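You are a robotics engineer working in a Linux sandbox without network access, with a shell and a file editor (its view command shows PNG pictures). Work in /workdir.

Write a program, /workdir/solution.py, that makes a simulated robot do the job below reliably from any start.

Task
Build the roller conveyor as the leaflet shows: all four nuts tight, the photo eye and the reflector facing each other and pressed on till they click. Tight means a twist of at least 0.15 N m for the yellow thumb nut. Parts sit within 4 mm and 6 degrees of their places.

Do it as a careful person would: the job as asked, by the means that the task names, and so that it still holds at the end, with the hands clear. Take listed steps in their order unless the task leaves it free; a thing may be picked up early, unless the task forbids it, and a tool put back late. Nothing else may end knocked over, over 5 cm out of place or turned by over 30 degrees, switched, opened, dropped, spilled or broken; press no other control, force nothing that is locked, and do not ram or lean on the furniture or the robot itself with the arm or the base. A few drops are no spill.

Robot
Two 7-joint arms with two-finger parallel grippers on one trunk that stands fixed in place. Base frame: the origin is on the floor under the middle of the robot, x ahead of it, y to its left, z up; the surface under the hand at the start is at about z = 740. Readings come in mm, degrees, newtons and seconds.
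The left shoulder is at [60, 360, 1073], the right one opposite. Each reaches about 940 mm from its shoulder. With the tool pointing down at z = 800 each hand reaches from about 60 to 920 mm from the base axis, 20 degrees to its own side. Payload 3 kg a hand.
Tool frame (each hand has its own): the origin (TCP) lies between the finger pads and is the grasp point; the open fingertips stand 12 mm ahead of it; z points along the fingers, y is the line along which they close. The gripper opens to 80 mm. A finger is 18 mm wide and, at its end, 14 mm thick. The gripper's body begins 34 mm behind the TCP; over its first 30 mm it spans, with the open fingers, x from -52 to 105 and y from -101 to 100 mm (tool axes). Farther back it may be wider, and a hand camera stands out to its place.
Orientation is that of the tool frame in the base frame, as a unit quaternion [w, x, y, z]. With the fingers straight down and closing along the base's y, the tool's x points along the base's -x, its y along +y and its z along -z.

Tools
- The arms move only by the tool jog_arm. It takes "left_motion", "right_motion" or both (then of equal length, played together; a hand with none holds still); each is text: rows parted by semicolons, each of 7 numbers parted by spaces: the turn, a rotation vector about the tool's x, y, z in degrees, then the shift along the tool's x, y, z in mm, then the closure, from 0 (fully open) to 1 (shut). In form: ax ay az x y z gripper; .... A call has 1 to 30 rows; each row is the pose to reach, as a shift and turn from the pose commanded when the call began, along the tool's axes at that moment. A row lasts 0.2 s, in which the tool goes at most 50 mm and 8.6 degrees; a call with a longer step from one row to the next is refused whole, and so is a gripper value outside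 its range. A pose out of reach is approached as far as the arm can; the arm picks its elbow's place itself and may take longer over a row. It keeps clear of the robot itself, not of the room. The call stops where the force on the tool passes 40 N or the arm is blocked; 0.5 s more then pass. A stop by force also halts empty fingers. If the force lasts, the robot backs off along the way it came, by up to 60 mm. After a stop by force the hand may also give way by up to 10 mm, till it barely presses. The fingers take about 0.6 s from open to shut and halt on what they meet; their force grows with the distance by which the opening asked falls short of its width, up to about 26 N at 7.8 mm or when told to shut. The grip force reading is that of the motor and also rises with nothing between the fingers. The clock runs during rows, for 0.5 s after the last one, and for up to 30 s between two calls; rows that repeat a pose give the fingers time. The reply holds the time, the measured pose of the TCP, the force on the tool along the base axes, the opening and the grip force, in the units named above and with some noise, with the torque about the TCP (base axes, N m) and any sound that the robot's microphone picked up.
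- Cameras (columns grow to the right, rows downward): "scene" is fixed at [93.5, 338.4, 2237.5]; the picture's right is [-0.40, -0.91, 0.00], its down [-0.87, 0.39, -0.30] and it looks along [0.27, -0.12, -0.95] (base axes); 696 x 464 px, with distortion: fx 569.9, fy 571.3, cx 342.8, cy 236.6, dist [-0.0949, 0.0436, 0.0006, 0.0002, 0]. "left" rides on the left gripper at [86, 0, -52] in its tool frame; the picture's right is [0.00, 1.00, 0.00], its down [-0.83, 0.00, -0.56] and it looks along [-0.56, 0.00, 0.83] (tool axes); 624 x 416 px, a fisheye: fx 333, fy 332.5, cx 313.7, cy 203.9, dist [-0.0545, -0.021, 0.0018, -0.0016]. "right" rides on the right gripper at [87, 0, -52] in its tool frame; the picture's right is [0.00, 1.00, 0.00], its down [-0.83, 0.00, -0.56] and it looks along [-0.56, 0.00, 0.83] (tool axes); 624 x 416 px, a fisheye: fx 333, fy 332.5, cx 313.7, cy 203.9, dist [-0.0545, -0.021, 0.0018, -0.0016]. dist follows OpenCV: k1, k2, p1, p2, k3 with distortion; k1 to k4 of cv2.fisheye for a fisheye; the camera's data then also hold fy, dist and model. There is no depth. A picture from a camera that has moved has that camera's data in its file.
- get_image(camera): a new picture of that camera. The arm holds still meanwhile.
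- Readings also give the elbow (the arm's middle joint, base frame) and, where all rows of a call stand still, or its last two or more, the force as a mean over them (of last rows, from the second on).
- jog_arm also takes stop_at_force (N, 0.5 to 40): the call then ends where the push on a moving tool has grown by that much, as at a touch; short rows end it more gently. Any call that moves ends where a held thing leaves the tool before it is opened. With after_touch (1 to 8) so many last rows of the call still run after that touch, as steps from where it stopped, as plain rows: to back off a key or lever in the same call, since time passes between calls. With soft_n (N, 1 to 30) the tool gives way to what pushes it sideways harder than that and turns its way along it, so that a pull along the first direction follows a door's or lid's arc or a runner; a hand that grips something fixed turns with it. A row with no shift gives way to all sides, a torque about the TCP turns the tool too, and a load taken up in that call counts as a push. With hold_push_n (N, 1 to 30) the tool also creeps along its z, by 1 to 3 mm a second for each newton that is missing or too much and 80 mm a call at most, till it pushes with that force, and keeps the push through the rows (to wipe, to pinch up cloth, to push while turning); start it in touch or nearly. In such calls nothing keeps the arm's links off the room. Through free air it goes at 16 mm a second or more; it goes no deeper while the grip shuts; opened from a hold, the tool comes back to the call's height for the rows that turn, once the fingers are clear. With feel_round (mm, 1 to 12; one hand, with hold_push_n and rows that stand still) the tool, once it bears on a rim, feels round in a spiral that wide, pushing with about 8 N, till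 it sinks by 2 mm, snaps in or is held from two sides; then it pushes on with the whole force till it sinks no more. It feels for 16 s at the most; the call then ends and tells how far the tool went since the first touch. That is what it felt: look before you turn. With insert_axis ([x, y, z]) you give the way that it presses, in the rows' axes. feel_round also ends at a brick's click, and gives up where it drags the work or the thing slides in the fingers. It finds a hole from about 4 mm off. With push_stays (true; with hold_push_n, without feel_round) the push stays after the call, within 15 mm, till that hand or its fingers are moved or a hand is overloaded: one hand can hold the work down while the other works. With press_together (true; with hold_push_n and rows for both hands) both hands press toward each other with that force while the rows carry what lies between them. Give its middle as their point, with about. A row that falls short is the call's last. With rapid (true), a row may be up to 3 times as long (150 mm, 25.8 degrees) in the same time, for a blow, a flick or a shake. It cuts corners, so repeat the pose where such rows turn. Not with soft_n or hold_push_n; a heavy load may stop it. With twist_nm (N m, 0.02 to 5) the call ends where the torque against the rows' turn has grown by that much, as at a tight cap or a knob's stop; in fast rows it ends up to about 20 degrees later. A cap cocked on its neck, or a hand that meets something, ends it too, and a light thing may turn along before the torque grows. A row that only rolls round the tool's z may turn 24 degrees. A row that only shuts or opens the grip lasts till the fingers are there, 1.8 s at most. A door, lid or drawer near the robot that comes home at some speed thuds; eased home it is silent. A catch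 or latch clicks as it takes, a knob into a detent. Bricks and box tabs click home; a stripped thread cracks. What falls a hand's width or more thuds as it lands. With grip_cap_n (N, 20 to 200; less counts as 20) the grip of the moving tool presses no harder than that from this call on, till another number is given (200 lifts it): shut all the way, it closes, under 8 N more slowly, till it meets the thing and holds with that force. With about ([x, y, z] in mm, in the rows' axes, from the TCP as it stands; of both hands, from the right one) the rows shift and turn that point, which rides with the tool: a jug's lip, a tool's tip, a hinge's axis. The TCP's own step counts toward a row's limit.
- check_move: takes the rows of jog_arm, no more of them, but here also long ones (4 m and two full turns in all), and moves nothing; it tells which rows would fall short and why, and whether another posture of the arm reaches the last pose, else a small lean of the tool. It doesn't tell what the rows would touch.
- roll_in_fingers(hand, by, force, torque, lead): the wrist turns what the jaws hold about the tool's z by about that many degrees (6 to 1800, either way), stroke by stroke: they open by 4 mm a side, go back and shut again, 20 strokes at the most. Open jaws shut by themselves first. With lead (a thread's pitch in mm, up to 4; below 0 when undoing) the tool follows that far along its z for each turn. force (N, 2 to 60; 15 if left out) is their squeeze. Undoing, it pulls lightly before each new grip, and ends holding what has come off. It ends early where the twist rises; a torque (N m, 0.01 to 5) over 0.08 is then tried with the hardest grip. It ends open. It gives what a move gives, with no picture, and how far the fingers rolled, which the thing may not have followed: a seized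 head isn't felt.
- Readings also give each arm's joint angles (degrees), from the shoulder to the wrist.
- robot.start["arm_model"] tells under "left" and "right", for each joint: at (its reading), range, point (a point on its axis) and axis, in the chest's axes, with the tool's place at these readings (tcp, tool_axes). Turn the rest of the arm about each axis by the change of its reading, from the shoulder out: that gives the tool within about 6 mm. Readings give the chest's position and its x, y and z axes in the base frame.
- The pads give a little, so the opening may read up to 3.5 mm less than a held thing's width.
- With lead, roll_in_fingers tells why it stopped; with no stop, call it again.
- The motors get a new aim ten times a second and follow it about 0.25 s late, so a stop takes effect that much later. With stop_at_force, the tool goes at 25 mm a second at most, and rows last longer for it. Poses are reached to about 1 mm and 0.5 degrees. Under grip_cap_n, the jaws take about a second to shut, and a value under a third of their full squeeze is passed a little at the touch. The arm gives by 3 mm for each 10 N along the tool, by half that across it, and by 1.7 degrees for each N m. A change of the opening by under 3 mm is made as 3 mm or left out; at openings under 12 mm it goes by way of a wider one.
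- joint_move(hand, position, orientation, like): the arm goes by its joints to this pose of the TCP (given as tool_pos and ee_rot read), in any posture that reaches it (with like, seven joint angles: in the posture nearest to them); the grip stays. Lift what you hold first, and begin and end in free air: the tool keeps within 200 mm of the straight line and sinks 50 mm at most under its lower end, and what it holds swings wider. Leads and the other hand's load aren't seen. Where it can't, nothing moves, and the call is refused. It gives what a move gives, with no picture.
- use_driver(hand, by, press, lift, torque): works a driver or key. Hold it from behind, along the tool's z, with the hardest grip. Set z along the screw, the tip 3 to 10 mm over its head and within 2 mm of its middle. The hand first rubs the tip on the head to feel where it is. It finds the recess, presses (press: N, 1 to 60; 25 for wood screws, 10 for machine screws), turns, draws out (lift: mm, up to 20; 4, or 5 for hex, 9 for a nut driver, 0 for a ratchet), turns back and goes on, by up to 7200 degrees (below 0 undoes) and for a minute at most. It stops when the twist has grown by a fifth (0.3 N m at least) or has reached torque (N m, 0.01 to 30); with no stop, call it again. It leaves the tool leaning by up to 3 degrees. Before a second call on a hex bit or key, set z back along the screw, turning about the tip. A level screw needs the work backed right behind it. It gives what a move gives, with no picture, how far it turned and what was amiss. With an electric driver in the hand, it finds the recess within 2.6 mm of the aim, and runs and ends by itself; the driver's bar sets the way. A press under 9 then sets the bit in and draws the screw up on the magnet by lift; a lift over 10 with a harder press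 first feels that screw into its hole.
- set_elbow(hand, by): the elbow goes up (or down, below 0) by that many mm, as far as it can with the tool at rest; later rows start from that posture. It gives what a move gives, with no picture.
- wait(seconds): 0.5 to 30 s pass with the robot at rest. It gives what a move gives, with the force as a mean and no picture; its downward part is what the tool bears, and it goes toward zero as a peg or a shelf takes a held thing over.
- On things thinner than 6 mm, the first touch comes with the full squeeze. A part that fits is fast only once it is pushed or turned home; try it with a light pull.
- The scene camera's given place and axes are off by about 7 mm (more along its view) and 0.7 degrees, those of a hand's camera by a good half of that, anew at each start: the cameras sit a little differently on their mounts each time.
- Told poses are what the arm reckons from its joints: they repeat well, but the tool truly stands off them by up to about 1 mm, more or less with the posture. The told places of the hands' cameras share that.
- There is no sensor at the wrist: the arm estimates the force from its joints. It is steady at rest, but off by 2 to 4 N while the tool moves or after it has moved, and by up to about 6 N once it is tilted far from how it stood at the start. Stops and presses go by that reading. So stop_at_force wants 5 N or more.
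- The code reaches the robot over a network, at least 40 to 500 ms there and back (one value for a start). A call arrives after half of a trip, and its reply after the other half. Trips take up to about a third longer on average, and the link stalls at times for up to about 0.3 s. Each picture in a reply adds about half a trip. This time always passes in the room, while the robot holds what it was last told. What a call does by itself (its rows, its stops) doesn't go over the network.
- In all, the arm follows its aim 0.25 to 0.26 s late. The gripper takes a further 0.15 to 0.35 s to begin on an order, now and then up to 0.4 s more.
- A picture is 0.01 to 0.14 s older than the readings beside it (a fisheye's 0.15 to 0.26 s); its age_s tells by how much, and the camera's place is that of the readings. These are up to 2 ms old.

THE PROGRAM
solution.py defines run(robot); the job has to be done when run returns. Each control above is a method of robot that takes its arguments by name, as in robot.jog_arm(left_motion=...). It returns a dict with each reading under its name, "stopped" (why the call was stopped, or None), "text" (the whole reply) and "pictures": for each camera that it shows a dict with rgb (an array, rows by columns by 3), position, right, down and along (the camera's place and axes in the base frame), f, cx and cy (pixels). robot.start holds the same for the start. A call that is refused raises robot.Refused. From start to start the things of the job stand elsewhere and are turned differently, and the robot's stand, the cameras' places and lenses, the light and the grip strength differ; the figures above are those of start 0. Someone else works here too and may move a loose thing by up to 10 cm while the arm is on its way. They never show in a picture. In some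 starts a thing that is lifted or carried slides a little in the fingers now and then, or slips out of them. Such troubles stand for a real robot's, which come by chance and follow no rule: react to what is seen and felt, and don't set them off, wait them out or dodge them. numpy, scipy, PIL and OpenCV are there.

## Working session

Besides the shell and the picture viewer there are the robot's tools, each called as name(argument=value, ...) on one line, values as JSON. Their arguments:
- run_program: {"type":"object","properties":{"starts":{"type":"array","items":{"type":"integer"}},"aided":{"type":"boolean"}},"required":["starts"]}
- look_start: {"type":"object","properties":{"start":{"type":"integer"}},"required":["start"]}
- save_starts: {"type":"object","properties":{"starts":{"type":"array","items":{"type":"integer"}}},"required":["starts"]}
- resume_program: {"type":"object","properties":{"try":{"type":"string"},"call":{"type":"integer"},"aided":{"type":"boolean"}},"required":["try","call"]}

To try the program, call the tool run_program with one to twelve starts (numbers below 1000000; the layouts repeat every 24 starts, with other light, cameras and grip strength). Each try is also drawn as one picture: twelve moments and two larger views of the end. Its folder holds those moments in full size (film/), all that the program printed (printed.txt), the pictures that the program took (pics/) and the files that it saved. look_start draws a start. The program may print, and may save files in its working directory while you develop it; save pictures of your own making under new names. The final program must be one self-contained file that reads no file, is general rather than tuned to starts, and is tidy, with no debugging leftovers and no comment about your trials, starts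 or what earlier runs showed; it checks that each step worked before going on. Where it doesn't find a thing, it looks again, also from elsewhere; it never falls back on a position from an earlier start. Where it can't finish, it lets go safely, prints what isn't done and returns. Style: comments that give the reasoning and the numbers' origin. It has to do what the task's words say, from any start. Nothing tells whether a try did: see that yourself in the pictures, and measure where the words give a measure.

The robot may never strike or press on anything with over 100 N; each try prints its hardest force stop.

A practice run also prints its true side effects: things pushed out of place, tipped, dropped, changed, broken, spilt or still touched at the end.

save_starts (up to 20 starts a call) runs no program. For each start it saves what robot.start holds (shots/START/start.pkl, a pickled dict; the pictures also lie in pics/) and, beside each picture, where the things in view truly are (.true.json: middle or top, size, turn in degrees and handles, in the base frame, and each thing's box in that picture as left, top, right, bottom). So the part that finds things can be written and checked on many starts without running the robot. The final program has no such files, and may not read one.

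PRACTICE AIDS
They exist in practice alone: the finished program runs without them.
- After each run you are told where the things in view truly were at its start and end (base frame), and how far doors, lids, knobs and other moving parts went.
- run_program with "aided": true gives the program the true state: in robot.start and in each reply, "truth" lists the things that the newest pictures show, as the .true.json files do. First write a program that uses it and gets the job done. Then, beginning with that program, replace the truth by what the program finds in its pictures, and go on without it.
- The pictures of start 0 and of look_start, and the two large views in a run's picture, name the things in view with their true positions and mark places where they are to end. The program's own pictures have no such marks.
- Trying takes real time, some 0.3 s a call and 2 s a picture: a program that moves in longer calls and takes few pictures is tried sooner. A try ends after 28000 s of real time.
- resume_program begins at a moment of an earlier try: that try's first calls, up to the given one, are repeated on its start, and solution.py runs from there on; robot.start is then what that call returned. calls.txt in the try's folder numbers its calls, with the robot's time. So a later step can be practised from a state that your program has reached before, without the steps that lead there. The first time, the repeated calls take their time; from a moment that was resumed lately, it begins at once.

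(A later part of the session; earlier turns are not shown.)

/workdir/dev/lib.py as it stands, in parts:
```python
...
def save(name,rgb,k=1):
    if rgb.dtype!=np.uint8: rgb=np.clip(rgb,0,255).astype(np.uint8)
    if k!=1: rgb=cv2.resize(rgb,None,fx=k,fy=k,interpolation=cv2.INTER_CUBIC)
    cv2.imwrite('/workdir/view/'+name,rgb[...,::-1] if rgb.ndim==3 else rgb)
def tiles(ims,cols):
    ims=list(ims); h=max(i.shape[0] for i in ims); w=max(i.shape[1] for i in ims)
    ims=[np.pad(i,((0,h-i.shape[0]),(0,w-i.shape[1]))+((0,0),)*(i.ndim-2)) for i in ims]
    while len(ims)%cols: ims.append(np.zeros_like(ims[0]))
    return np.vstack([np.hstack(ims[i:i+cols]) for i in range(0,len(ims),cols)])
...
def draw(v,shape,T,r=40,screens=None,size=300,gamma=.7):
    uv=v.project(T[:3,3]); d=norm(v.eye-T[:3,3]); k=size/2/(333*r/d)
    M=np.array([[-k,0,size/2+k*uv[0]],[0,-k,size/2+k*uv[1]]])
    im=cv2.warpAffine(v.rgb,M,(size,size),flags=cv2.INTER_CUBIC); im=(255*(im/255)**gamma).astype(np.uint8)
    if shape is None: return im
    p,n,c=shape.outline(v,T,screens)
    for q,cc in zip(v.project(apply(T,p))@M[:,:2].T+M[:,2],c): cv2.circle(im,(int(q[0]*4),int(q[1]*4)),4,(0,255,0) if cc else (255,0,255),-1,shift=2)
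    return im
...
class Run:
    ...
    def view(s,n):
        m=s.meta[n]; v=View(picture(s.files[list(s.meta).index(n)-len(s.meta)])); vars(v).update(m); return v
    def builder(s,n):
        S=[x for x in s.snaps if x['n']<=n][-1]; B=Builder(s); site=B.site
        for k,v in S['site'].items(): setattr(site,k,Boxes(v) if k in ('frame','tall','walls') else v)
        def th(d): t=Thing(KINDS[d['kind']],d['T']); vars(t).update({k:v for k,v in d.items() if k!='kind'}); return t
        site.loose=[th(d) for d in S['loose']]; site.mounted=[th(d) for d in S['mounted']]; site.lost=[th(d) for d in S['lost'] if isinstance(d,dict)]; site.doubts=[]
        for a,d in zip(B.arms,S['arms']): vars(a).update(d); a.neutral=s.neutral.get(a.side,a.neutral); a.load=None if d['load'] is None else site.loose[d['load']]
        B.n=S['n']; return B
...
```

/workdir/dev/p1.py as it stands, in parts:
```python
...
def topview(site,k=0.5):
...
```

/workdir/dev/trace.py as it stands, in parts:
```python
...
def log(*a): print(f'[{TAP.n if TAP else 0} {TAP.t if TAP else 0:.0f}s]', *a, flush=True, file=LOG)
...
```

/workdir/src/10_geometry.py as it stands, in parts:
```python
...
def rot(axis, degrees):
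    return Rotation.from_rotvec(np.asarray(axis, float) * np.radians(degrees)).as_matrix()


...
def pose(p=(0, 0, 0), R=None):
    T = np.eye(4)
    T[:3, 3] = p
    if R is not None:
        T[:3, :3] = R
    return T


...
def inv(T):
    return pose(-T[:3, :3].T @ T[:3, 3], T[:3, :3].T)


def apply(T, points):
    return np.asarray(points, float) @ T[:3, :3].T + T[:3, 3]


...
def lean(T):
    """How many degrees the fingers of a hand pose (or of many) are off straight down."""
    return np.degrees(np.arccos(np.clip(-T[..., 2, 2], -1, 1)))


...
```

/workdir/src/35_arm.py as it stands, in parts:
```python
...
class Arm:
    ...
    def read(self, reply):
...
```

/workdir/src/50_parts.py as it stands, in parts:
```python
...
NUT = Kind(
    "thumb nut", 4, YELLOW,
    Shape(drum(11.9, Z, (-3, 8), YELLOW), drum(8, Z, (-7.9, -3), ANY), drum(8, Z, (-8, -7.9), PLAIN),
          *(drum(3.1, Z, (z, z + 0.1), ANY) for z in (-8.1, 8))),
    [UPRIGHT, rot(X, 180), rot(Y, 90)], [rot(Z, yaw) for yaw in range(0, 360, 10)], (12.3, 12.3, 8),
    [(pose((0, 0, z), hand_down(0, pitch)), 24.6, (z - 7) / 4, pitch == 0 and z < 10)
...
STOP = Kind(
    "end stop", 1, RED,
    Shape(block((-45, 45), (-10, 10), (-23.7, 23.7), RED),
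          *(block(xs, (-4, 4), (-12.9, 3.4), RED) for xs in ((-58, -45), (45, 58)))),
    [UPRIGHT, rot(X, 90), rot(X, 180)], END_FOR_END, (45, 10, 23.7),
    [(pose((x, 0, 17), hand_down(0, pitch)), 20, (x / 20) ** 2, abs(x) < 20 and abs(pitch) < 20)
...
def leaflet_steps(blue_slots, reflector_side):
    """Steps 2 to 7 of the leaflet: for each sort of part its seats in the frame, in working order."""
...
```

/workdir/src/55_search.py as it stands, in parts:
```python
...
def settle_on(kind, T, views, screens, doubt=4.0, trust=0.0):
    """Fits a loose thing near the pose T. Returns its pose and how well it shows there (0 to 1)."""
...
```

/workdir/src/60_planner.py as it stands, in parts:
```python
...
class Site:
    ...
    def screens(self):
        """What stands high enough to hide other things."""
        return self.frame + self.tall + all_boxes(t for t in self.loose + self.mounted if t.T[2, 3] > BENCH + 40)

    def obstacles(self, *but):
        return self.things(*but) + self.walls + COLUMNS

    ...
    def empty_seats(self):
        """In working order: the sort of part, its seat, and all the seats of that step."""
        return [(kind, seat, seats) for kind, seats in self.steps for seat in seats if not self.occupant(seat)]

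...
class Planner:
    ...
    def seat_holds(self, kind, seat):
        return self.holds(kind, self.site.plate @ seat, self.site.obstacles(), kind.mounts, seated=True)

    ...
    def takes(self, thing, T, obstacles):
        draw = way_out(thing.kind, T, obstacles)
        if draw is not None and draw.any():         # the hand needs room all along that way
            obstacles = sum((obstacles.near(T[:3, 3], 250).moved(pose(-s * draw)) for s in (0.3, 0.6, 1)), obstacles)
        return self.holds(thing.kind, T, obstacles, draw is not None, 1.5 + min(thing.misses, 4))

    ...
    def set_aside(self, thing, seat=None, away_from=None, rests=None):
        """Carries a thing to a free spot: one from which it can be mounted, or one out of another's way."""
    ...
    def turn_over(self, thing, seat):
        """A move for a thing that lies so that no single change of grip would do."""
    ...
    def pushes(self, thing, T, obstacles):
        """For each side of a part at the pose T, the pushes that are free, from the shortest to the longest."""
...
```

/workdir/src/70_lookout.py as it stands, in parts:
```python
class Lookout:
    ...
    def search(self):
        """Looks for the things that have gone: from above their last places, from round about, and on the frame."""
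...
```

```bash
cd /workdir && for s in 15 16 17 18 19; do echo "=== $s"; python - <<E
import re
L=open('runs/038_start$s/log.txt').read().split('\n')
on=0
for l in L:
    if 'DROP' in l or 'left the tool' in l or 'Trying' in l: on=1
    if on and not re.search(r'missing|  load |refit|  insert|twist|tight',l): print(l[:150])
    if on and ('  seat' in l or 'GIVEN' in l): on=0
E
done
```

```text
=== 15
[288 426s]   ! jog_arm stopped in row 3 (right hand): the held thing left the tool; the commanded pose is now the measured one
Trying again: the right arm was stopped: stopped in row 3 (right hand): the held thing left the tool; the commanded pose is now the measured one
[298 437s]   found grey roller (543,-405,751) 0 up [ 0. -0.  1.] 0.81 
[298 437s] PICK left grey roller (773,498,751) -> (665,-74,802) lean 0 cost 0.5 cpu 45
[323 474s]   seat grey roller [0.4 0.4 0. ] [-0.   0.8  0.1] 0.84
[418 612s]   ! jog_arm stopped in row 4 (right hand): the held thing left the tool; the commanded pose is now the measured one
Trying again: the right arm was stopped: stopped in row 4 (right hand): the held thing left the tool; the commanded pose is now the measured one
[429 625s]   found grey roller (875,-304,751) 176 up [0. 0. 1.] 0.88 
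[429 625s] PICK right grey roller (875,-304,751) -> (665,154,802) lean 8 cost 2.9 cpu 51
[436 635s]   gone grey roller (875,-304,751)
Trying again: the grey roller does not lie as it did
[448 651s]   found grey roller (778,-349,751) 53 up [ 0. -0.  1.] 0.87 
[448 651s] PICK right grey roller (778,-349,751) -> (665,154,802) lean 0 cost 2.7 cpu 52
[479 693s]   seat grey roller [-0.7 -0.  -0.5] [ 0.  -0.2 -0.1] 0.91
[493 718s]   ! jog_arm stopped in row 3 (left hand): the held thing left the tool; the commanded pose is now the measured one
Trying again: the left arm was stopped: stopped in row 3 (left hand): the held thing left the tool; the commanded pose is now the measured one
[503 731s]   found guide rail (468,-35,748) 93 up [0. 0. 1.] 0.96 
[503 731s] PICK left guide rail (468,-35,748) -> (717,21,818) lean 0 cost 1.3 cpu 59
[517 750s] DROP guide rail (573,29,880) plate [-92.   25.1 128.5]
Trying again: dropped on purpose
[542 786s]   rejected guide rail (863,63,755) 0.61
[542 786s]   found guide rail (560,-32,747) 91 up [0. 1. 0.] 0.89 
[542 786s] PICK left thumb nut (533,244,748) -> (815,274,748) lean 0 cost 0.0 cpu 72
[554 813s]   put down at (815,274,748)
[570 834s] PICK left thumb nut (456,191,748) -> (575,274,748) lean 0 cost 0.0 cpu 79
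[582 856s]   put down at (575,274,748)
[596 872s] PICK right thumb nut (471,262,748) -> (575,-281,748) lean 8 cost 0.2 cpu 84
[609 896s]   put down at (575,-281,748)
[625 917s] PICK right end stop (458,-315,764) -> (485,259,764) lean 15 cost 0.9 cpu 88
[636 936s]   put down at (485,259,764)
[652 957s] PICK right thumb nut (572,-281,748) -> (815,-281,748) lean 0 cost 0.0 cpu 93
[663 977s]   put down at (815,-281,748)
[679 998s] PICK left thumb nut (574,272,748) -> (575,-281,748) lean 15 cost 1.2 cpu 98
[695 1027s]   put down at (575,-281,748)
[713 1051s] PICK left thumb nut (574,-281,748) -> (575,364,748) lean 15 cost 1.0 cpu 104
[724 1069s]   put down at (575,364,748)
[740 1090s] PICK right end stop (483,259,763) -> (575,-281,764) lean 15 cost 0.4 cpu 108
[754 1116s]   put down at (575,-281,764)
[770 1138s] PICK right end stop (575,-280,764) -> (485,319,764) lean 30 cost 1.1 cpu 113
[782 1160s]   put down at (485,319,764)
[798 1182s] PICK right reflector (414,-175,752) -> (515,-281,752) lean 0 cost 0.3 cpu 118
[804 1194s]   gone guide rail (550,19,748)
[810 1202s]   put down at (515,-281,752)
[842 1248s]   rejected guide rail (550,19,747) 0.54
[852 1270s]   rejected guide rail (560,-16,761) 0.66
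[866 1297s]   rejected guide rail (549,19,747) 0.62
[880 1326s]   rejected guide rail (549,19,747) 0.62
[894 1353s]   rejected guide rail (549,19,747) 0.62
[908 1380s]   rejected guide rail (549,19,747) 0.62
[931 1416s]   rejected guide rail (559,5,774) 0.60
[942 1444s]   rejected guide rail (561,-8,760) 0.68
[953 1473s]   found guide rail (560,-10,760) 91 up [-0.   1.  -0.1] 0.82 checked
[953 1473s] PUSH left guide rail (560,-10,760) [   2.6 -148.     0. ] lean 22 cost 9.7 cpu 200
[970 1507s] PICK right guide rail (564,-161,759) -> other hand lean 6 cost 6.7 cpu 201
[976 1520s]   gone guide rail (564,-161,759)
Trying again: the guide rail does not lie as it did
[980 1526s]   gone guide rail (564,-29,747)
[995 1547s]   found guide rail (553,-151,752) -93 up [-0.   0.9 -0.4] 0.70 checked
[995 1547s]   found guide rail (548,18,748) 86 up [0. 0. 1.] 0.95 
[995 1547s] PUSH left guide rail (548,18,748) [-67.8   4.9   0. ] lean 22 cost 7.4 cpu 213
[1012 1581s] PICK left guide rail (483,24,748) -> (717,21,818) lean 0 cost 2.3 cpu 214
[1028 1601s]   frame not registered
[1042 1619s]   seat guide rail [ 0.  -0.2 -0.6] [0.  0.1 0.1] 0.99
Trying again: the right fingers met something on their way down
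[1067 1654s]   found guide rail (556,-151,747) 88 up [0. 1. 0.] 0.78 
[1067 1654s] PICK right guide rail (556,-151,747) -> other hand lean 0 cost 8.0 cpu 222
[1092 1698s]   put down at (485,79,748)
[1107 1716s] PICK right guide rail (485,79,748) -> (613,21,818) lean 0 cost 2.3 cpu 223
[1134 1753s]   seat guide rail [-0.1  0.9 -0.3] [-0.5 -0.  -0.2] 0.93
[1151 1779s] DROP thumb nut (714,141,880) plate [ 48.8 137.  128.7]
Trying again: dropped on purpose
[1163 1797s]   found thumb nut (623,246,748) 0 up [0. 0. 1.] 0.94 
[1163 1797s] PICK left thumb nut (574,364,748) -> (717,135,834) lean 0 cost 0.0 cpu 227
[1215 2045s]   seat thumb nut [0.5 1.4 0.5] [-0.2  0.7  0. ] 0.91
[1341 2544s]   ! joint_move stopped (left hand): the held thing left the tool; the commanded pose is now the measured one heard: thud
Trying again: the left arm was stopped: stopped (left hand): the held thing left the tool; the commanded pose is now the measured one
[1352 2558s]   found thumb nut (548,-47,748) 0 up [0. 0. 1.] 0.94 
[1352 2558s] PICK left thumb nut (548,-47,748) -> (485,4,748) lean 22 cost 4.0 cpu 235
[1362 2572s]   put down at (485,4,748)
[1378 2593s] PICK left thumb nut (485,4,748) -> (613,-93,834) lean 0 cost 1.1 cpu 236
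[1418 2816s]   seat thumb nut [-0.3  1.5  0.5] [-0.3 -0.1 -0. ] 0.91
=== 16
[251 422s] DROP grey roller (634,-5,861) plate [ 18.4  40.2 109.4]
Trying again: dropped on purpose
[263 440s]   found grey roller (594,-12,764) 160 up [-0. -0.  1.] 0.84 
[263 440s] PICK right thumb nut (739,17,748) -> (465,-285,748) lean 0 cost 1.2 cpu 54
[276 468s]   put down at (465,-285,748)
[292 493s] PICK right thumb nut (734,-135,748) -> (511,225,748) lean 0 cost 0.9 cpu 61
[305 518s]   put down at (511,225,748)
[319 540s] PICK right guide rail (425,-47,748) -> (825,-286,748) lean 0 cost 1.4 cpu 67
[332 564s]   put down at (825,-286,748)
[348 589s] GIVEN UP no grey roller can be reached
[656 1388s] DROP thumb nut (624,131,860) plate [  8.3 176.9 108.9]
Trying again: dropped on purpose
[668 1405s]   found thumb nut (595,148,748) -0 up [ 0.  0. -1.] 0.86 
[668 1405s] PICK right thumb nut (467,-284,748) -> (564,86,834) lean 0 cost 0.1 cpu 95
[687 1436s]   ! jog_arm stopped in row 5 (right hand): the force on the tool passed its limit at 40 N (the readings are from after the stop); the comm
[708 1627s]   seat thumb nut [-0.7 -1.1  0.1] [-0.1 -0.3 -0. ] 0.95
[851 2035s] DROP end stop (584,-220,879) plate [ -31.1 -174.7  128.1]
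Trying again: dropped on purpose
[863 2051s]   found end stop (578,-295,750) 115 up [0. 1. 0.] 0.93 
[863 2051s] PICK right end stop (578,-295,750) -> other hand lean 0 cost 5.9 cpu 114
[887 2093s]   put down at (436,-45,764)
[902 2113s] PICK right end stop (436,-45,764) -> (615,-196,812) lean 0 cost 1.2 cpu 115
[933 2158s]   seat end stop [ 0.3 -0.1 -1.3] [0.1 0.4 0. ] 0.95
=== 17
Trying again: the blue roller does not lie as it did
[144 265s]   found blue roller (685,-483,751) 40 up [0. 0. 1.] 0.81 
[144 265s] PICK left blue roller (819,368,751) -> (615,-35,802) lean 0 cost 0.1 cpu 32
[177 321s]   seat blue roller [ 1.1 -0.3 -0.8] [0.  0.1 0.3] 0.90
[192 348s]   ! jog_arm stopped in row 3 (right hand): the held thing left the tool; the commanded pose is now the measured one
Trying again: the right arm was stopped: stopped in row 3 (right hand): the held thing left the tool; the commanded pose is now the measured one
[203 364s]   found blue roller (754,-454,751) 25 up [-0.  0.  1.] 0.74 
[203 364s] PICK right blue roller (754,-454,751) -> (615,-111,802) lean 0 cost 2.1 cpu 35
[233 413s]   seat blue roller [ 0.7 -0.2 -0.4] [-0.  -0.   0.1] 0.88
[385 677s] DROP grey roller (572,-36,861) plate [-42.9 -41.1 109.4]
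Trying again: dropped on purpose
[408 718s]   rejected grey roller (816,-109,746) 0.58
[418 738s]   rejected grey roller (809,130,747) 0.63
[431 762s]   rejected grey roller (626,-35,764) 0.00
[445 791s]   rejected grey roller (626,66,768) 0.00
[473 850s]   found grey roller (563,-46,820) 121 up [-0.1  0.   1. ] 0.82 checked
[473 850s] PICK left grey roller (563,-46,820) -> (615,155,802) lean 9 cost 2.7 cpu 81
[499 898s]   seat grey roller [ 0.5 -0.1 -0.1] [0.  0.5 0. ] 0.86
[513 922s] DROP guide rail (573,53,880) plate [-41.9  47.3 128.9]
Trying again: dropped on purpose
[548 991s]   rejected guide rail (809,144,745) 0.50
[572 1041s]   rejected guide rail (591,14,818) 0.64
[583 1080s]   rejected guide rail (493,148,748) 0.00
[592 1102s]   found guide rail (591,15,819) 90 up [ 0.  1. -0.] 0.70 checked
[592 1102s] PICK left guide rail (591,15,819) -> other hand lean 0 cost 9.6 cpu 137
[616 1154s]   put down at (420,6,748)
[631 1179s] PICK left guide rail (493,153,748) -> (667,22,818) lean 0 cost 0.8 cpu 138
[659 1229s]   seat guide rail [ 0.2  0.8 -0.6] [ 0.2  0.1 -0. ] 0.97
[761 1614s] DROP thumb nut (617,-28,860) plate [  1.9 -33.  109.2]
Trying again: dropped on purpose
[785 1662s]   rejected thumb nut (593,-13,771) 0.59
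[785 1662s]   found thumb nut (584,-30,761) -0 up [0. 0. 1.] 0.77 
[785 1662s] PICK left reflector (487,-84,752) -> (435,51,752) lean 15 cost 1.9 cpu 153
[797 1691s]   put down at (435,51,752)
[811 1712s] GIVEN UP no thumb nut can be reached
=== 18
[262 406s] DROP grey roller (637,131,859) plate [-78.1 176.2 108.2]
[263 408s]   ! jog_arm  heard: thud
Trying again: dropped on purpose
[268 415s]   gone thumb nut (611,190,748)
[274 423s]   found thumb nut (609,198,748) 0 up [0. 0. 1.] 0.94 
[274 423s]   found grey roller (630,179,751) 12 up [ 0. -0.  1.] 0.76 
[274 423s] PICK right grey roller (872,-475,751) -> (715,-9,802) lean 8 cost 2.0 cpu 42
[304 467s]   seat grey roller [-0.1  0.8  0.3] [-0.   0.6 -0.3] 0.81
[584 1186s] DROP thumb nut (644,120,860) plate [-71.6 165.2 108.8]
[586 1190s]   ! jog_arm  heard: thud, thud
Trying again: dropped on purpose
[606 1222s]   rejected thumb nut (440,-85,748) 0.21
[616 1246s]   rejected thumb nut (430,-25,738) 0.33
[625 1267s]   rejected thumb nut (417,-51,746) 0.27
[639 1305s]   rejected thumb nut (440,-84,748) 0.20
[649 1329s]   rejected thumb nut (419,-23,742) 0.35
[658 1350s]   rejected thumb nut (417,-55,743) 0.30
[671 1384s]   rejected thumb nut (408,-72,760) 0.31
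[681 1407s]   rejected thumb nut (417,-19,747) 0.34
[690 1428s]   rejected thumb nut (417,-51,746) 0.26
[721 1498s]   found thumb nut (582,120,747) -28 up [-0.1 -0.   1. ] 0.91 checked
[721 1498s] GIVEN UP no thumb nut can be reached
[737 1529s] DROP end stop (700,-223,880) plate [ -15.  -177.7  128.2]
Trying again: dropped on purpose
[749 1544s]   found end stop (719,-295,750) -168 up [0. 1. 0.] 0.85 
[749 1544s] PICK right end stop (719,-295,750) -> other hand lean 0 cost 6.5 cpu 197
[773 1583s]   put down at (535,15,764)
[788 1602s] PICK right end stop (536,18,764) -> (715,-195,812) lean 0 cost 1.2 cpu 198
[817 1642s]   seat end stop [-2.2 -0.1 -5. ] [-0.1  2.  -0.3] 0.76
Trying again: the end stop does not sit in its place
[844 1684s]   found end stop (716,-196,802) 180 up [-0. -0. -1.] 0.91 checked
[844 1684s] GIVEN UP no end stop can be reached
=== 19
[280 470s] DROP grey roller (654,-211,859) plate [ -11.4 -166.4  108. ]
Trying again: dropped on purpose
[292 487s]   found grey roller (656,-261,751) 167 up [-0.  0.  1.] 0.85 
[292 487s] PICK right grey roller (471,208,751) -> (666,-123,802) lean 0 cost 0.5 cpu 59
[299 498s]   gone grey roller (470,208,751)
Trying again: the grey roller does not lie as it did
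[310 513s]   found grey roller (559,197,751) 164 up [0. 0. 1.] 0.82 
[310 513s] PICK right grey roller (441,-390,751) -> (666,-123,802) lean 0 cost 0.8 cpu 61
[334 552s]   seat grey roller [0.6 0.4 0. ] [0.  0.7 0.5] 0.84
[739 1680s] DROP thumb nut (602,-64,880) plate [-63.4 -18.8 128.9]
Trying again: dropped on purpose
[867 1903s]   rejected thumb nut (413,319,748) 0.60
[932 2019s]   found thumb nut (415,318,751) 158 up [-1. -0.  0.] 0.80 checked
[932 2019s] PICK right thumb nut (415,318,751) -> (486,31,754) lean 30 cost 12.7 cpu 142
[944 2055s]   put down at (486,31,754)
[958 2074s] PICK right thumb nut (484,28,752) -> (486,31,750) lean 45 cost 6.2 cpu 145
[969 2094s]   put down at (486,31,750)
[985 2116s] PICK left thumb nut (484,30,748) -> (613,-142,834) lean 0 cost 1.0 cpu 146
[1051 2411s]   seat thumb nut [ 0.6 -1.   0.3] [0.2 0.  0. ] 0.96
[1100 2492s]   ! joint_move stopped (right hand): the held thing left the tool; the commanded pose is now the measured one heard: thud
Trying again: the right arm was stopped: stopped (right hand): the held thing left the tool; the commanded pose is now the measured one
[1110 2507s]   found reflector (453,-68,752) 86 up [-1.  0.  0.] 0.83 
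[1110 2507s] PICK left reflector (453,-68,752) -> (486,31,761) lean 30 cost 7.2 cpu 154
[1122 2530s]   put down at (486,31,761)
Trying again: something lies where the reflector was to go
[1134 2548s]   put down at (501,166,761)
Trying again: something lies where the reflector was to go
[1146 2566s]   put down at (501,166,761)
Trying again: something lies where the reflector was to go
[1156 2580s]   put down at (486,31,761)
[1172 2602s]   gone reflector (486,31,761)
[1183 2617s]   found reflector (480,21,761) -122 up [0. 0. 1.] 0.93 
[1183 2617s] PICK right reflector (480,21,761) -> (751,-85,837) lean 0 cost 4.0 cpu 158
[1207 2656s]   ! jog_arm  heard: snap
[1212 2663s]   seat reflector [-1.  -0.5  0.2] [-0.5  0.   0.8] 0.91
[1228 2689s] DROP photo eye (585,-158,900) plate [ -80.5 -113.6  148.9]
[1229 2690s]   ! jog_arm  heard: thud
[1230 2692s]   ! jog_arm  heard: thud, thud
Trying again: dropped on purpose
[1252 2729s]   rejected photo eye (693,-164,772) 0.64
[1267 2765s]   rejected photo eye (693,-165,772) 0.56
[1270 2775s]   found photo eye (687,-165,769) 99 up [-1.  0.  0.] 0.73 
[1270 2775s] GIVEN UP no photo eye can be reached
```

```bash
cd /workdir && export OMP_NUM_THREADS=1; grep -n -E "thumb nut|GIVEN" runs/038_start18/log.txt | grep -v rejected | cut -c1-150 | head -30; sed -n '/DROP end stop/,$p' runs/038_start18/log.txt | head -40 | cut -c1-160; echo; grep -E "thumb nut|GIVEN" runs/038_start13/log.txt | tail -12 | cut -c1-150; sed -n '/\[873 /,/\[955 /p' runs/038_start10/log.txt | cut -c1-170 | tail -22;  sed -n '/\[668 /,/\[708 /p' runs/038_start16/log.txt | cut -c1-170
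```

```text
8:[128 201s]   found thumb nut (474,-22,748) 0 up [0. 0. 1.] 0.96 
9:[128 201s]   found thumb nut (585,121,748) 0 up [0. 0. 1.] 0.96 
10:[128 201s]   found thumb nut (611,190,748) 0 up [0. 0. 1.] 0.96 
11:[128 201s]   found thumb nut (505,164,748) 0 up [0. 0. 1.] 0.93 
44:[268 415s]   gone thumb nut (611,190,748)
45:[274 423s]   found thumb nut (609,198,748) 0 up [0. 0. 1.] 0.94 
80:[475 702s] PICK left thumb nut (474,-21,748) -> (767,86,834) lean 0 cost 0.0 cpu 57
86:[515 911s]   seat thumb nut [-0.2  0.7  0.6] [ 0.1 -0.1  0. ] 0.94
87:[515 911s] PICK right thumb nut (505,164,748) -> (767,-142,834) lean 0 cost 0.0 cpu 59
95:[568 1164s]   seat thumb nut [-1.  -0.8  0.3] [ 0.2 -0.3 -0. ] 0.95
96:[568 1164s] PICK left thumb nut (609,197,748) -> (663,86,834) lean 0 cost 0.0 cpu 60
97:[584 1186s] DROP thumb nut (644,120,860) plate [-71.6 165.2 108.8]
104:[625 1267s]   missing {'thumb nut': 1} cpu 98
108:[658 1350s]   missing {'thumb nut': 1} cpu 134
112:[690 1428s]   missing {'thumb nut': 1} cpu 169
113:[693 1442s]   missing {'thumb nut': 1} cpu 169
114:[696 1446s]   missing {'thumb nut': 1} cpu 170
115:[710 1466s]   missing {'thumb nut': 1} cpu 178
116:[721 1498s]   found thumb nut (582,120,747) -28 up [-0.1 -0.   1. ] 0.91 checked
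118:[721 1498s] GIVEN UP no thumb nut can be reached
119:[721 1498s] GIVEN UP no thumb nut can be reached
139:[844 1684s] GIVEN UP no end stop can be reached
[737 1529s] DROP end stop (700,-223,880) plate [ -15.  -177.7  128.2]
Trying again: dropped on purpose
[749 1544s]   found end stop (719,-295,750) -168 up [0. 1. 0.] 0.85 
[749 1544s]   missing {} cpu 197
[749 1544s] PICK right end stop (719,-295,750) -> other hand lean 0 cost 6.5 cpu 197
[773 1583s]   put down at (535,15,764)
[781 1592s]   load [0.2 0.  2.3] [ 0.   2.5 -0.2]
[788 1602s]   refit end stop (535,15,764) [ 0.5  3.1 -0.1] 0.3
[788 1602s] PICK right end stop (536,18,764) -> (715,-195,812) lean 0 cost 1.2 cpu 198
[794 1612s]   refit end stop (536,18,764) [-0.2  1.8  0.1] 0.2
[807 1628s]   load [0.7 0.4 1.3] [-0.  -0.7  0.1]
[812 1636s]   insert True [ 0.4 -0.4 -5.2] F [ 2.6 -1.5 -1.8] 
[817 1642s]   seat end stop [-2.2 -0.1 -5. ] [-0.1  2.  -0.3] 0.76
[821 1647s]   seat end stop [-0.5 -0.1 -5.7] [-0.1 -0.1 -0.1] 0.82
[825 1655s]   seat end stop [ 0.1 -0.3 -8.1] [-0.   0.3 -0.2] 0.94
Trying again: the end stop does not sit in its place
[844 1684s]   found end stop (716,-196,802) 180 up [-0. -0. -1.] 0.91 checked
[844 1684s]   missing {} cpu 207
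[844 1684s] GIVEN UP no end stop can be reached
[844 1684s] LEFT end stop [   0.4 -150.5   50.5] [-0. -0. -1.]
[844 1684s] PICK right reflector (471,-170,752) -> (800,-85,837) lean 45 cost 4.3 cpu 207
[862 1711s]   frame not registered
[862 1711s]   load [-0.4  0.3 -0.5] [0. 0. 0.]
[865 1720s]   ! jog_arm stopped in row 2 (right hand): it sank and bears again, or is held from two sides; the commanded pose is now the measured one heard: sna
[865 1720s]   felt [-0.1 -1.4 -8.4] [0.3 0.3 1.1] stopped in row 2 (right hand): it sank and bears again, or is held from two sides; the commanded pose is now t
[865 1720s]   insert True [-0.2 -1.4 -0.7] F [0.3 0.3 1.1] stop
[870 1725s]   seat reflector [-0.2 -0.9 -0.3] [-0.2  0.3  0.6] 0.85
[870 1725s] PICK right photo eye (755,-555,752) -> (630,-85,837) lean 45 cost 4.9 cpu 208
[891 1753s]   frame not registered
[891 1753s]   load [0.3 0.4 0.4] [-0.  -0.   0.1]
[897 1763s]   ! jog_arm  heard: snap
[897 1763s]   insert True [-0.  -1.2 -0.6] F [-8.5 -6.6 24.2] 
[902 1769s]   seat photo eye [-0.2  0.2 -0.9] [0.5 0.2 0.8] 0.92
[904 1774s] end cpu 209

[639 976s] PICK left thumb nut (495,243,748) -> (717,136,834) lean 0 cost 0.0 cpu 103
[655 1001s] DROP thumb nut (675,131,880) plate [ 10.3 125.7 128.6]
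[669 1020s]   found thumb nut (721,201,748) 0 up [ 0.  0. -1.] 0.89 
[669 1020s] PICK left thumb nut (555,468,748) -> (717,136,834) lean 0 cost 0.0 cpu 105
[673 1026s]   refit thumb nut (619,411,748) [-1.6  0.2 -0. ] 0.0
[708 1249s]   seat thumb nut [-0.   1.3  0.2] [-0.3 -0.4 -0. ] 0.89
[708 1249s] PICK right thumb nut (430,221,748) -> (717,-92,834) lean 0 cost 0.0 cpu 107
[754 1470s]   seat thumb nut [-1.2 -0.7  0.3] [ 0.4 -0.5  0. ] 0.96
[754 1470s] PICK left thumb nut (618,411,748) -> (613,136,834) lean 0 cost 0.0 cpu 108
[797 1695s]   seat thumb nut [0.5 1.3 0.3] [-0.3  0.4  0. ] 0.91
[797 1695s] GIVEN UP no thumb nut can be reached
[988 2025s] GIVEN UP no photo eye can be reached
[873 1540s]   found thumb nut (609,106,833) -63 up [-0.  0.  1.] 0.90 checked
[873 1540s]   missing {} cpu 188
[873 1540s] PICK left thumb nut (609,106,833) -> (614,86,834) lean 2 cost 2.7 cpu 188
[890 1568s]   load [ 0.6 -0.3  0.3] [-0.  -0.1 -0. ]
[900 1580s]   insert False [ 0.1 -0.2 11.3] F [0.5 1.5 0.6] 
[904 1586s]   load [ 0.9 -0.   1.4] [-0.  -0.1 -0. ]
[912 1597s]   insert False [-0.1  0.6 12.3] F [1.2 0.1 1.5] 
[916 1604s]   load [0.1 0.  0.4] [-0.   0.1 -0. ]
[923 1612s]   ! jog_arm stopped in row 6 (left hand): the force on the tool passed its limit at 40 N (the readings are from after the stop); the commanded pose is now the
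[926 1617s]   insert True [-1.2  1.1  6.8] F [-2.8  5.   3.1] 
[929 1781s]   ! roll_in_fingers the twist at the wrist rose to the torque asked for
[939 1794s]   twist 0.12
[940 1807s]   ! roll_in_fingers the twist at the wrist rose to the torque asked for
[950 1820s]   twist 0.26
[950 1820s]   tight True (613,86,849)
[955 1825s]   seat thumb nut [0.1 1.1 0.5] [-0.2  0.4 -0. ] 0.94
[668 1405s]   found thumb nut (595,148,748) -0 up [ 0.  0. -1.] 0.86 
[668 1405s]   missing {} cpu 95
[668 1405s] PICK right thumb nut (467,-284,748) -> (564,86,834) lean 0 cost 0.1 cpu 95
[673 1413s]   refit thumb nut (467,-284,748) [-1.2 -1.3  0. ] 0.0
[685 1431s]   load [0.  0.3 0.2] [ 0.  0. -0.]
[687 1436s]   ! jog_arm stopped in row 5 (right hand): the force on the tool passed its limit at 40 N (the readings are from after the stop); the commanded pose is now th
[690 1442s]   insert True [-0.8 -0.8  6.2] F [-2.8 -0.8  0.6] 
[693 1605s]   ! roll_in_fingers the twist at the wrist rose to the torque asked for
[703 1621s]   twist 0.31
[703 1621s]   tight True (563,84,839)
[708 1627s]   seat thumb nut [-0.7 -1.1  0.1] [-0.1 -0.3 -0. ] 0.95
```

```bash
cd /workdir && export OMP_NUM_THREADS=1; cat dev/calls.py; python dev/calls.py 038_start10 918 926 2>&1 | cut -c1-260; python dev/calls.py 038_start16 682 690 2>&1 | cut -c1-260
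```

```text
exec(open('dev/lib.py').read())
R=Run(sys.argv[1]); side=sys.argv[4] if len(sys.argv)>4 else 'right'
for n in range(int(sys.argv[2]),int(sys.argv[3])+1):
    name,a,o=R.replies[n]
    print(n,name,{k:(v[-52:] if isinstance(v,str) else np.round(v,1) if isinstance(v,list) else v) for k,v in a.items() if k not in ('orientation',)})
    if isinstance(o,dict) and side+'_tool_pos' in o: print('     ',o[side+'_tool_pos'],o[side+'_ft_force'],o[side+'_width'],o[side+'_joint angles'],o['stopped'], [l for l in o['text'].split('\n') if not re.match('(left|right|t:|chest)',l)])
918 jog_arm {'left_motion': '-0.014 0.044 0.007 0.863 0.027 -0.305 1.000'}
      [380.4, -370.7, 1101.5] [-0.9, -2.3, 0.4] 79.5 [-1.5, -35.8, -0.2, 146.2, -0.3, 79.8, -1.6] None []
919 jog_arm {'left_motion': '-0.008 0.026 0.004 0.212 0.072 1.536 1.000'}
      [380.4, -370.7, 1101.5] [-0.9, -2.5, 0.3] 79.5 [-1.5, -35.8, -0.2, 146.2, -0.3, 79.8, -1.6] None []
920 jog_arm {'left_motion': '-0.005 0.016 0.002 0.016 0.048 -1.458 1.000'}
      [380.4, -370.7, 1101.5] [-1.0, -2.5, 0.5] 79.5 [-1.5, -35.8, -0.2, 146.2, -0.3, 79.8, -1.6] None []
921 jog_arm {'left_motion': '-0.003 0.009 0.001 0.120 -0.036 1.505 1.000'}
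      [380.4, -370.7, 1101.5] [-1.0, -2.5, 0.3] 79.5 [-1.5, -35.8, -0.2, 146.2, -0.3, 79.8, -1.6] None []
922 jog_arm {'left_motion': '-0.002 0.006 0.001 0.202 -0.016 -1.416 1.000'}
      [380.4, -370.7, 1101.5] [-0.9, -2.5, 0.3] 79.5 [-1.5, -35.8, -0.2, 146.2, -0.3, 79.8, -1.6] None []
923 jog_arm {'left_motion': ' 1.000; 0.000 0.000 0.000 -0.066 -0.035 14.809 1.000', 'stop_at_force': 5}
      [380.4, -370.6, 1101.5] [-0.7, -2.3, 0.3] 79.5 [-1.5, -35.8, -0.2, 146.2, -0.3, 79.8, -1.6] stopped in row 6 (left hand): the force on the tool passed its limit at 40 N (the readings are from after the stop); the commanded pose is now the measured one ['
924 jog_arm {'left_motion': '0 1.000; 0.000 -0.000 90.000 0.000 0.000 0.000 1.000', 'hold_push_n': 4}
      [380.2, -370.6, 1101.6] [-0.7, -2.5, 0.3] 79.5 [-1.5, -35.8, -0.2, 146.2, -0.3, 79.8, -1.6] None ['stops so far: 1, the hardest at 40 N']
925 jog_arm {'left_motion': '0 1.000; 0.000 0.000 0.000 0.012 -0.022 -5.000 1.000', 'stop_at_force': 10}
      [380.5, -370.6, 1101.5] [-0.6, -2.4, 0.3] 79.5 [-1.5, -35.8, -0.2, 146.2, -0.3, 79.8, -1.6] None ['stops so far: 1, the hardest at 40 N']
926 jog_arm {'left_motion': '00 1.000; 0.000 0.000 0.000 -0.012 0.022 5.000 1.000'}
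      [380.3, -370.5, 1101.6] [-0.5, -2.5, 0.2] 79.5 [-1.5, -35.8, -0.2, 146.2, -0.3, 79.8, -1.6] None ['stops so far: 1, the hardest at 40 N']
682 joint_move {'hand': 'right', 'position': array([514.7, -98.3, 882.3]), 'like': array([ 29.8,  13.5,   0. , 132.8,   0.4,  33.7, -50.3])}
      [514.5, -99.4, 882.8] [0.4, 0.5, 1.0] 23.9 [29.4, 13.3, 0.4, 132.6, 0.2, 34.2, -50.1] None []
683 joint_move {'hand': 'right', 'position': array([563.8,  87.1, 900.8]), 'like': array([ 41.5,  32.7,  -0. ,  98.1,  -0. ,  49.2, -48.4])}
      [563.6, 86.7, 901.0] [-1.4, 0.8, 0.4] 23.9 [40.2, 32.5, 1.6, 98.2, -1.2, 49.2, -47.6] None []
684 wait {'seconds': 0.5}
      [563.6, 86.6, 901.0] [-1.2, 0.8, 0.4] 23.9 [40.2, 32.5, 1.6, 98.2, -1.2, 49.2, -47.6] None []
685 get_image {'camera': 'right'}
686 jog_arm {'right_motion': '1.000; -0.004 0.022 -0.023 -0.088 0.075 45.158 1.000', 'stop_at_force': 12}
      [563.7, 86.9, 856.0] [-1.7, -0.1, 2.2] 23.9 [40.0, 36.8, 1.8, 98.3, -1.6, 44.7, -47.3] None []
687 jog_arm {'right_motion': ' 1.000; 0.000 0.000 0.000 -0.006 -0.001 14.667 1.000', 'stop_at_force': 5}
      [562.8, 86.6, 849.1] [-2.0, -0.3, -0.8] 23.9 [40.0, 37.5, 1.9, 98.3, -1.6, 44.4, -47.3] stopped in row 5 (right hand): the force on the tool passed its limit at 40 N (the readings are from after the stop); the commanded pose is now the measured one ['sto
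688 jog_arm {'right_motion': '0 1.000; -0.000 0.000 90.000 0.000 0.000 0.000 1.000', 'hold_push_n': 4}
      [562.9, 86.4, 848.8] [-2.6, -0.1, 4.1] 23.9 [53.5, 38.4, -13.4, 98.0, 12.0, 45.2, 34.6] None ['stops so far: 1, the hardest at 40 N']
689 jog_arm {'right_motion': '0 1.000; 0.000 0.000 0.000 0.000 -0.002 -5.000 1.000', 'stop_at_force': 10}
      [562.9, 86.4, 848.8] [0.2, 2.2, -6.7] 23.9 [53.4, 38.4, -13.4, 98.0, 11.9, 45.1, 34.5] None ['stops so far: 1, the hardest at 40 N']
690 jog_arm {'right_motion': '00 1.000; 0.000 0.000 0.000 -0.000 0.002 5.000 1.000'}
      [562.9, 86.4, 848.8] [-2.8, -0.8, 0.6] 23.9 [53.4, 38.4, -13.3, 98.0, 11.9, 45.1, 34.4] None ['stops so far: 1, the hardest at 40 N']
```

```bash
cd /workdir && export OMP_NUM_THREADS=1; cat > /tmp/t1.py <<'E'
exec(open('dev/p1.py').read().split('#MAIN')[0])
R=Run('038_start13'); B=R.builder(797); site=B.site; site.steps=leaflet_steps([5,7],1); P=B.planner
t=[t for t in site.loose if t.kind is NUT][0]; print(apply(inv(site.plate),t.T[:3,3]),t.T[2,:3],t.misses)
seat=[s for k,s,ss in site.empty_seats() if k is NUT][0]
tk=P.takes(t,t.T,site.obstacles(t))
for a in B.arms: print(a.side,[(i,round(float(c),1),round(float(lean(tk[a][1][i])))) for i,c in enumerate(tk[a][0]) if np.isfinite(c)])
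print('aside',P.set_aside(t,P.seat_holds(NUT,seat))); print('turn',P.turn_over(t,P.seat_holds(NUT,seat)))
print([len(s) for s in P.pushes(t,t.T,site.obstacles(t))])
print('room',P.set_aside(t,rests=NUT.rests))
ims=[topview(site,0.6)]
R=Run('038_start18'); B=R.builder(760); site=B.site
t=[t for t in site.loose if t.kind is STOP][0]
S=[x for x in R.snaps if x['n']>=749][0]; print(S['n'])
V=[R.view(k) for k in R.meta if 737<k<=760]; print([k for k in R.meta if 737<k<=790])
T=pose((719,-295,750),rot(Z,-168)@rot(X,90))
row=[]
for flip in (0,180):
    T2,sc=settle_on(STOP,T@pose(R=rot(Y,flip)),V[1:3],site.screens()); print(flip,T2[:3,3],sc)
    row+=[draw(v,STOP.shape,T2,70) for v in V[1:5]]
save('q.png',np.vstack([tiles(row,4),np.pad(ims[0],((0,0),(0,1200-ims[0].shape[1]),(0,0)))]))
E
python /tmp/t1.py
```

```text
[ 56.5  195.51  -3.33] [ 0.  0. -1.] 1
left []
right []
aside None
turn None
[1, 0, 0, 0, 0]
room NoneTraceback (most recent call last):
  File "/tmp/t1.py", line 12, in <module>
    t=[t for t in site.loose if t.kind is STOP][0]
      ~~~~~~~~~~~~~~~~~~~~~~~~~~~~~~~~~~~~~~~~~^^^
IndexError: list index out of range
```

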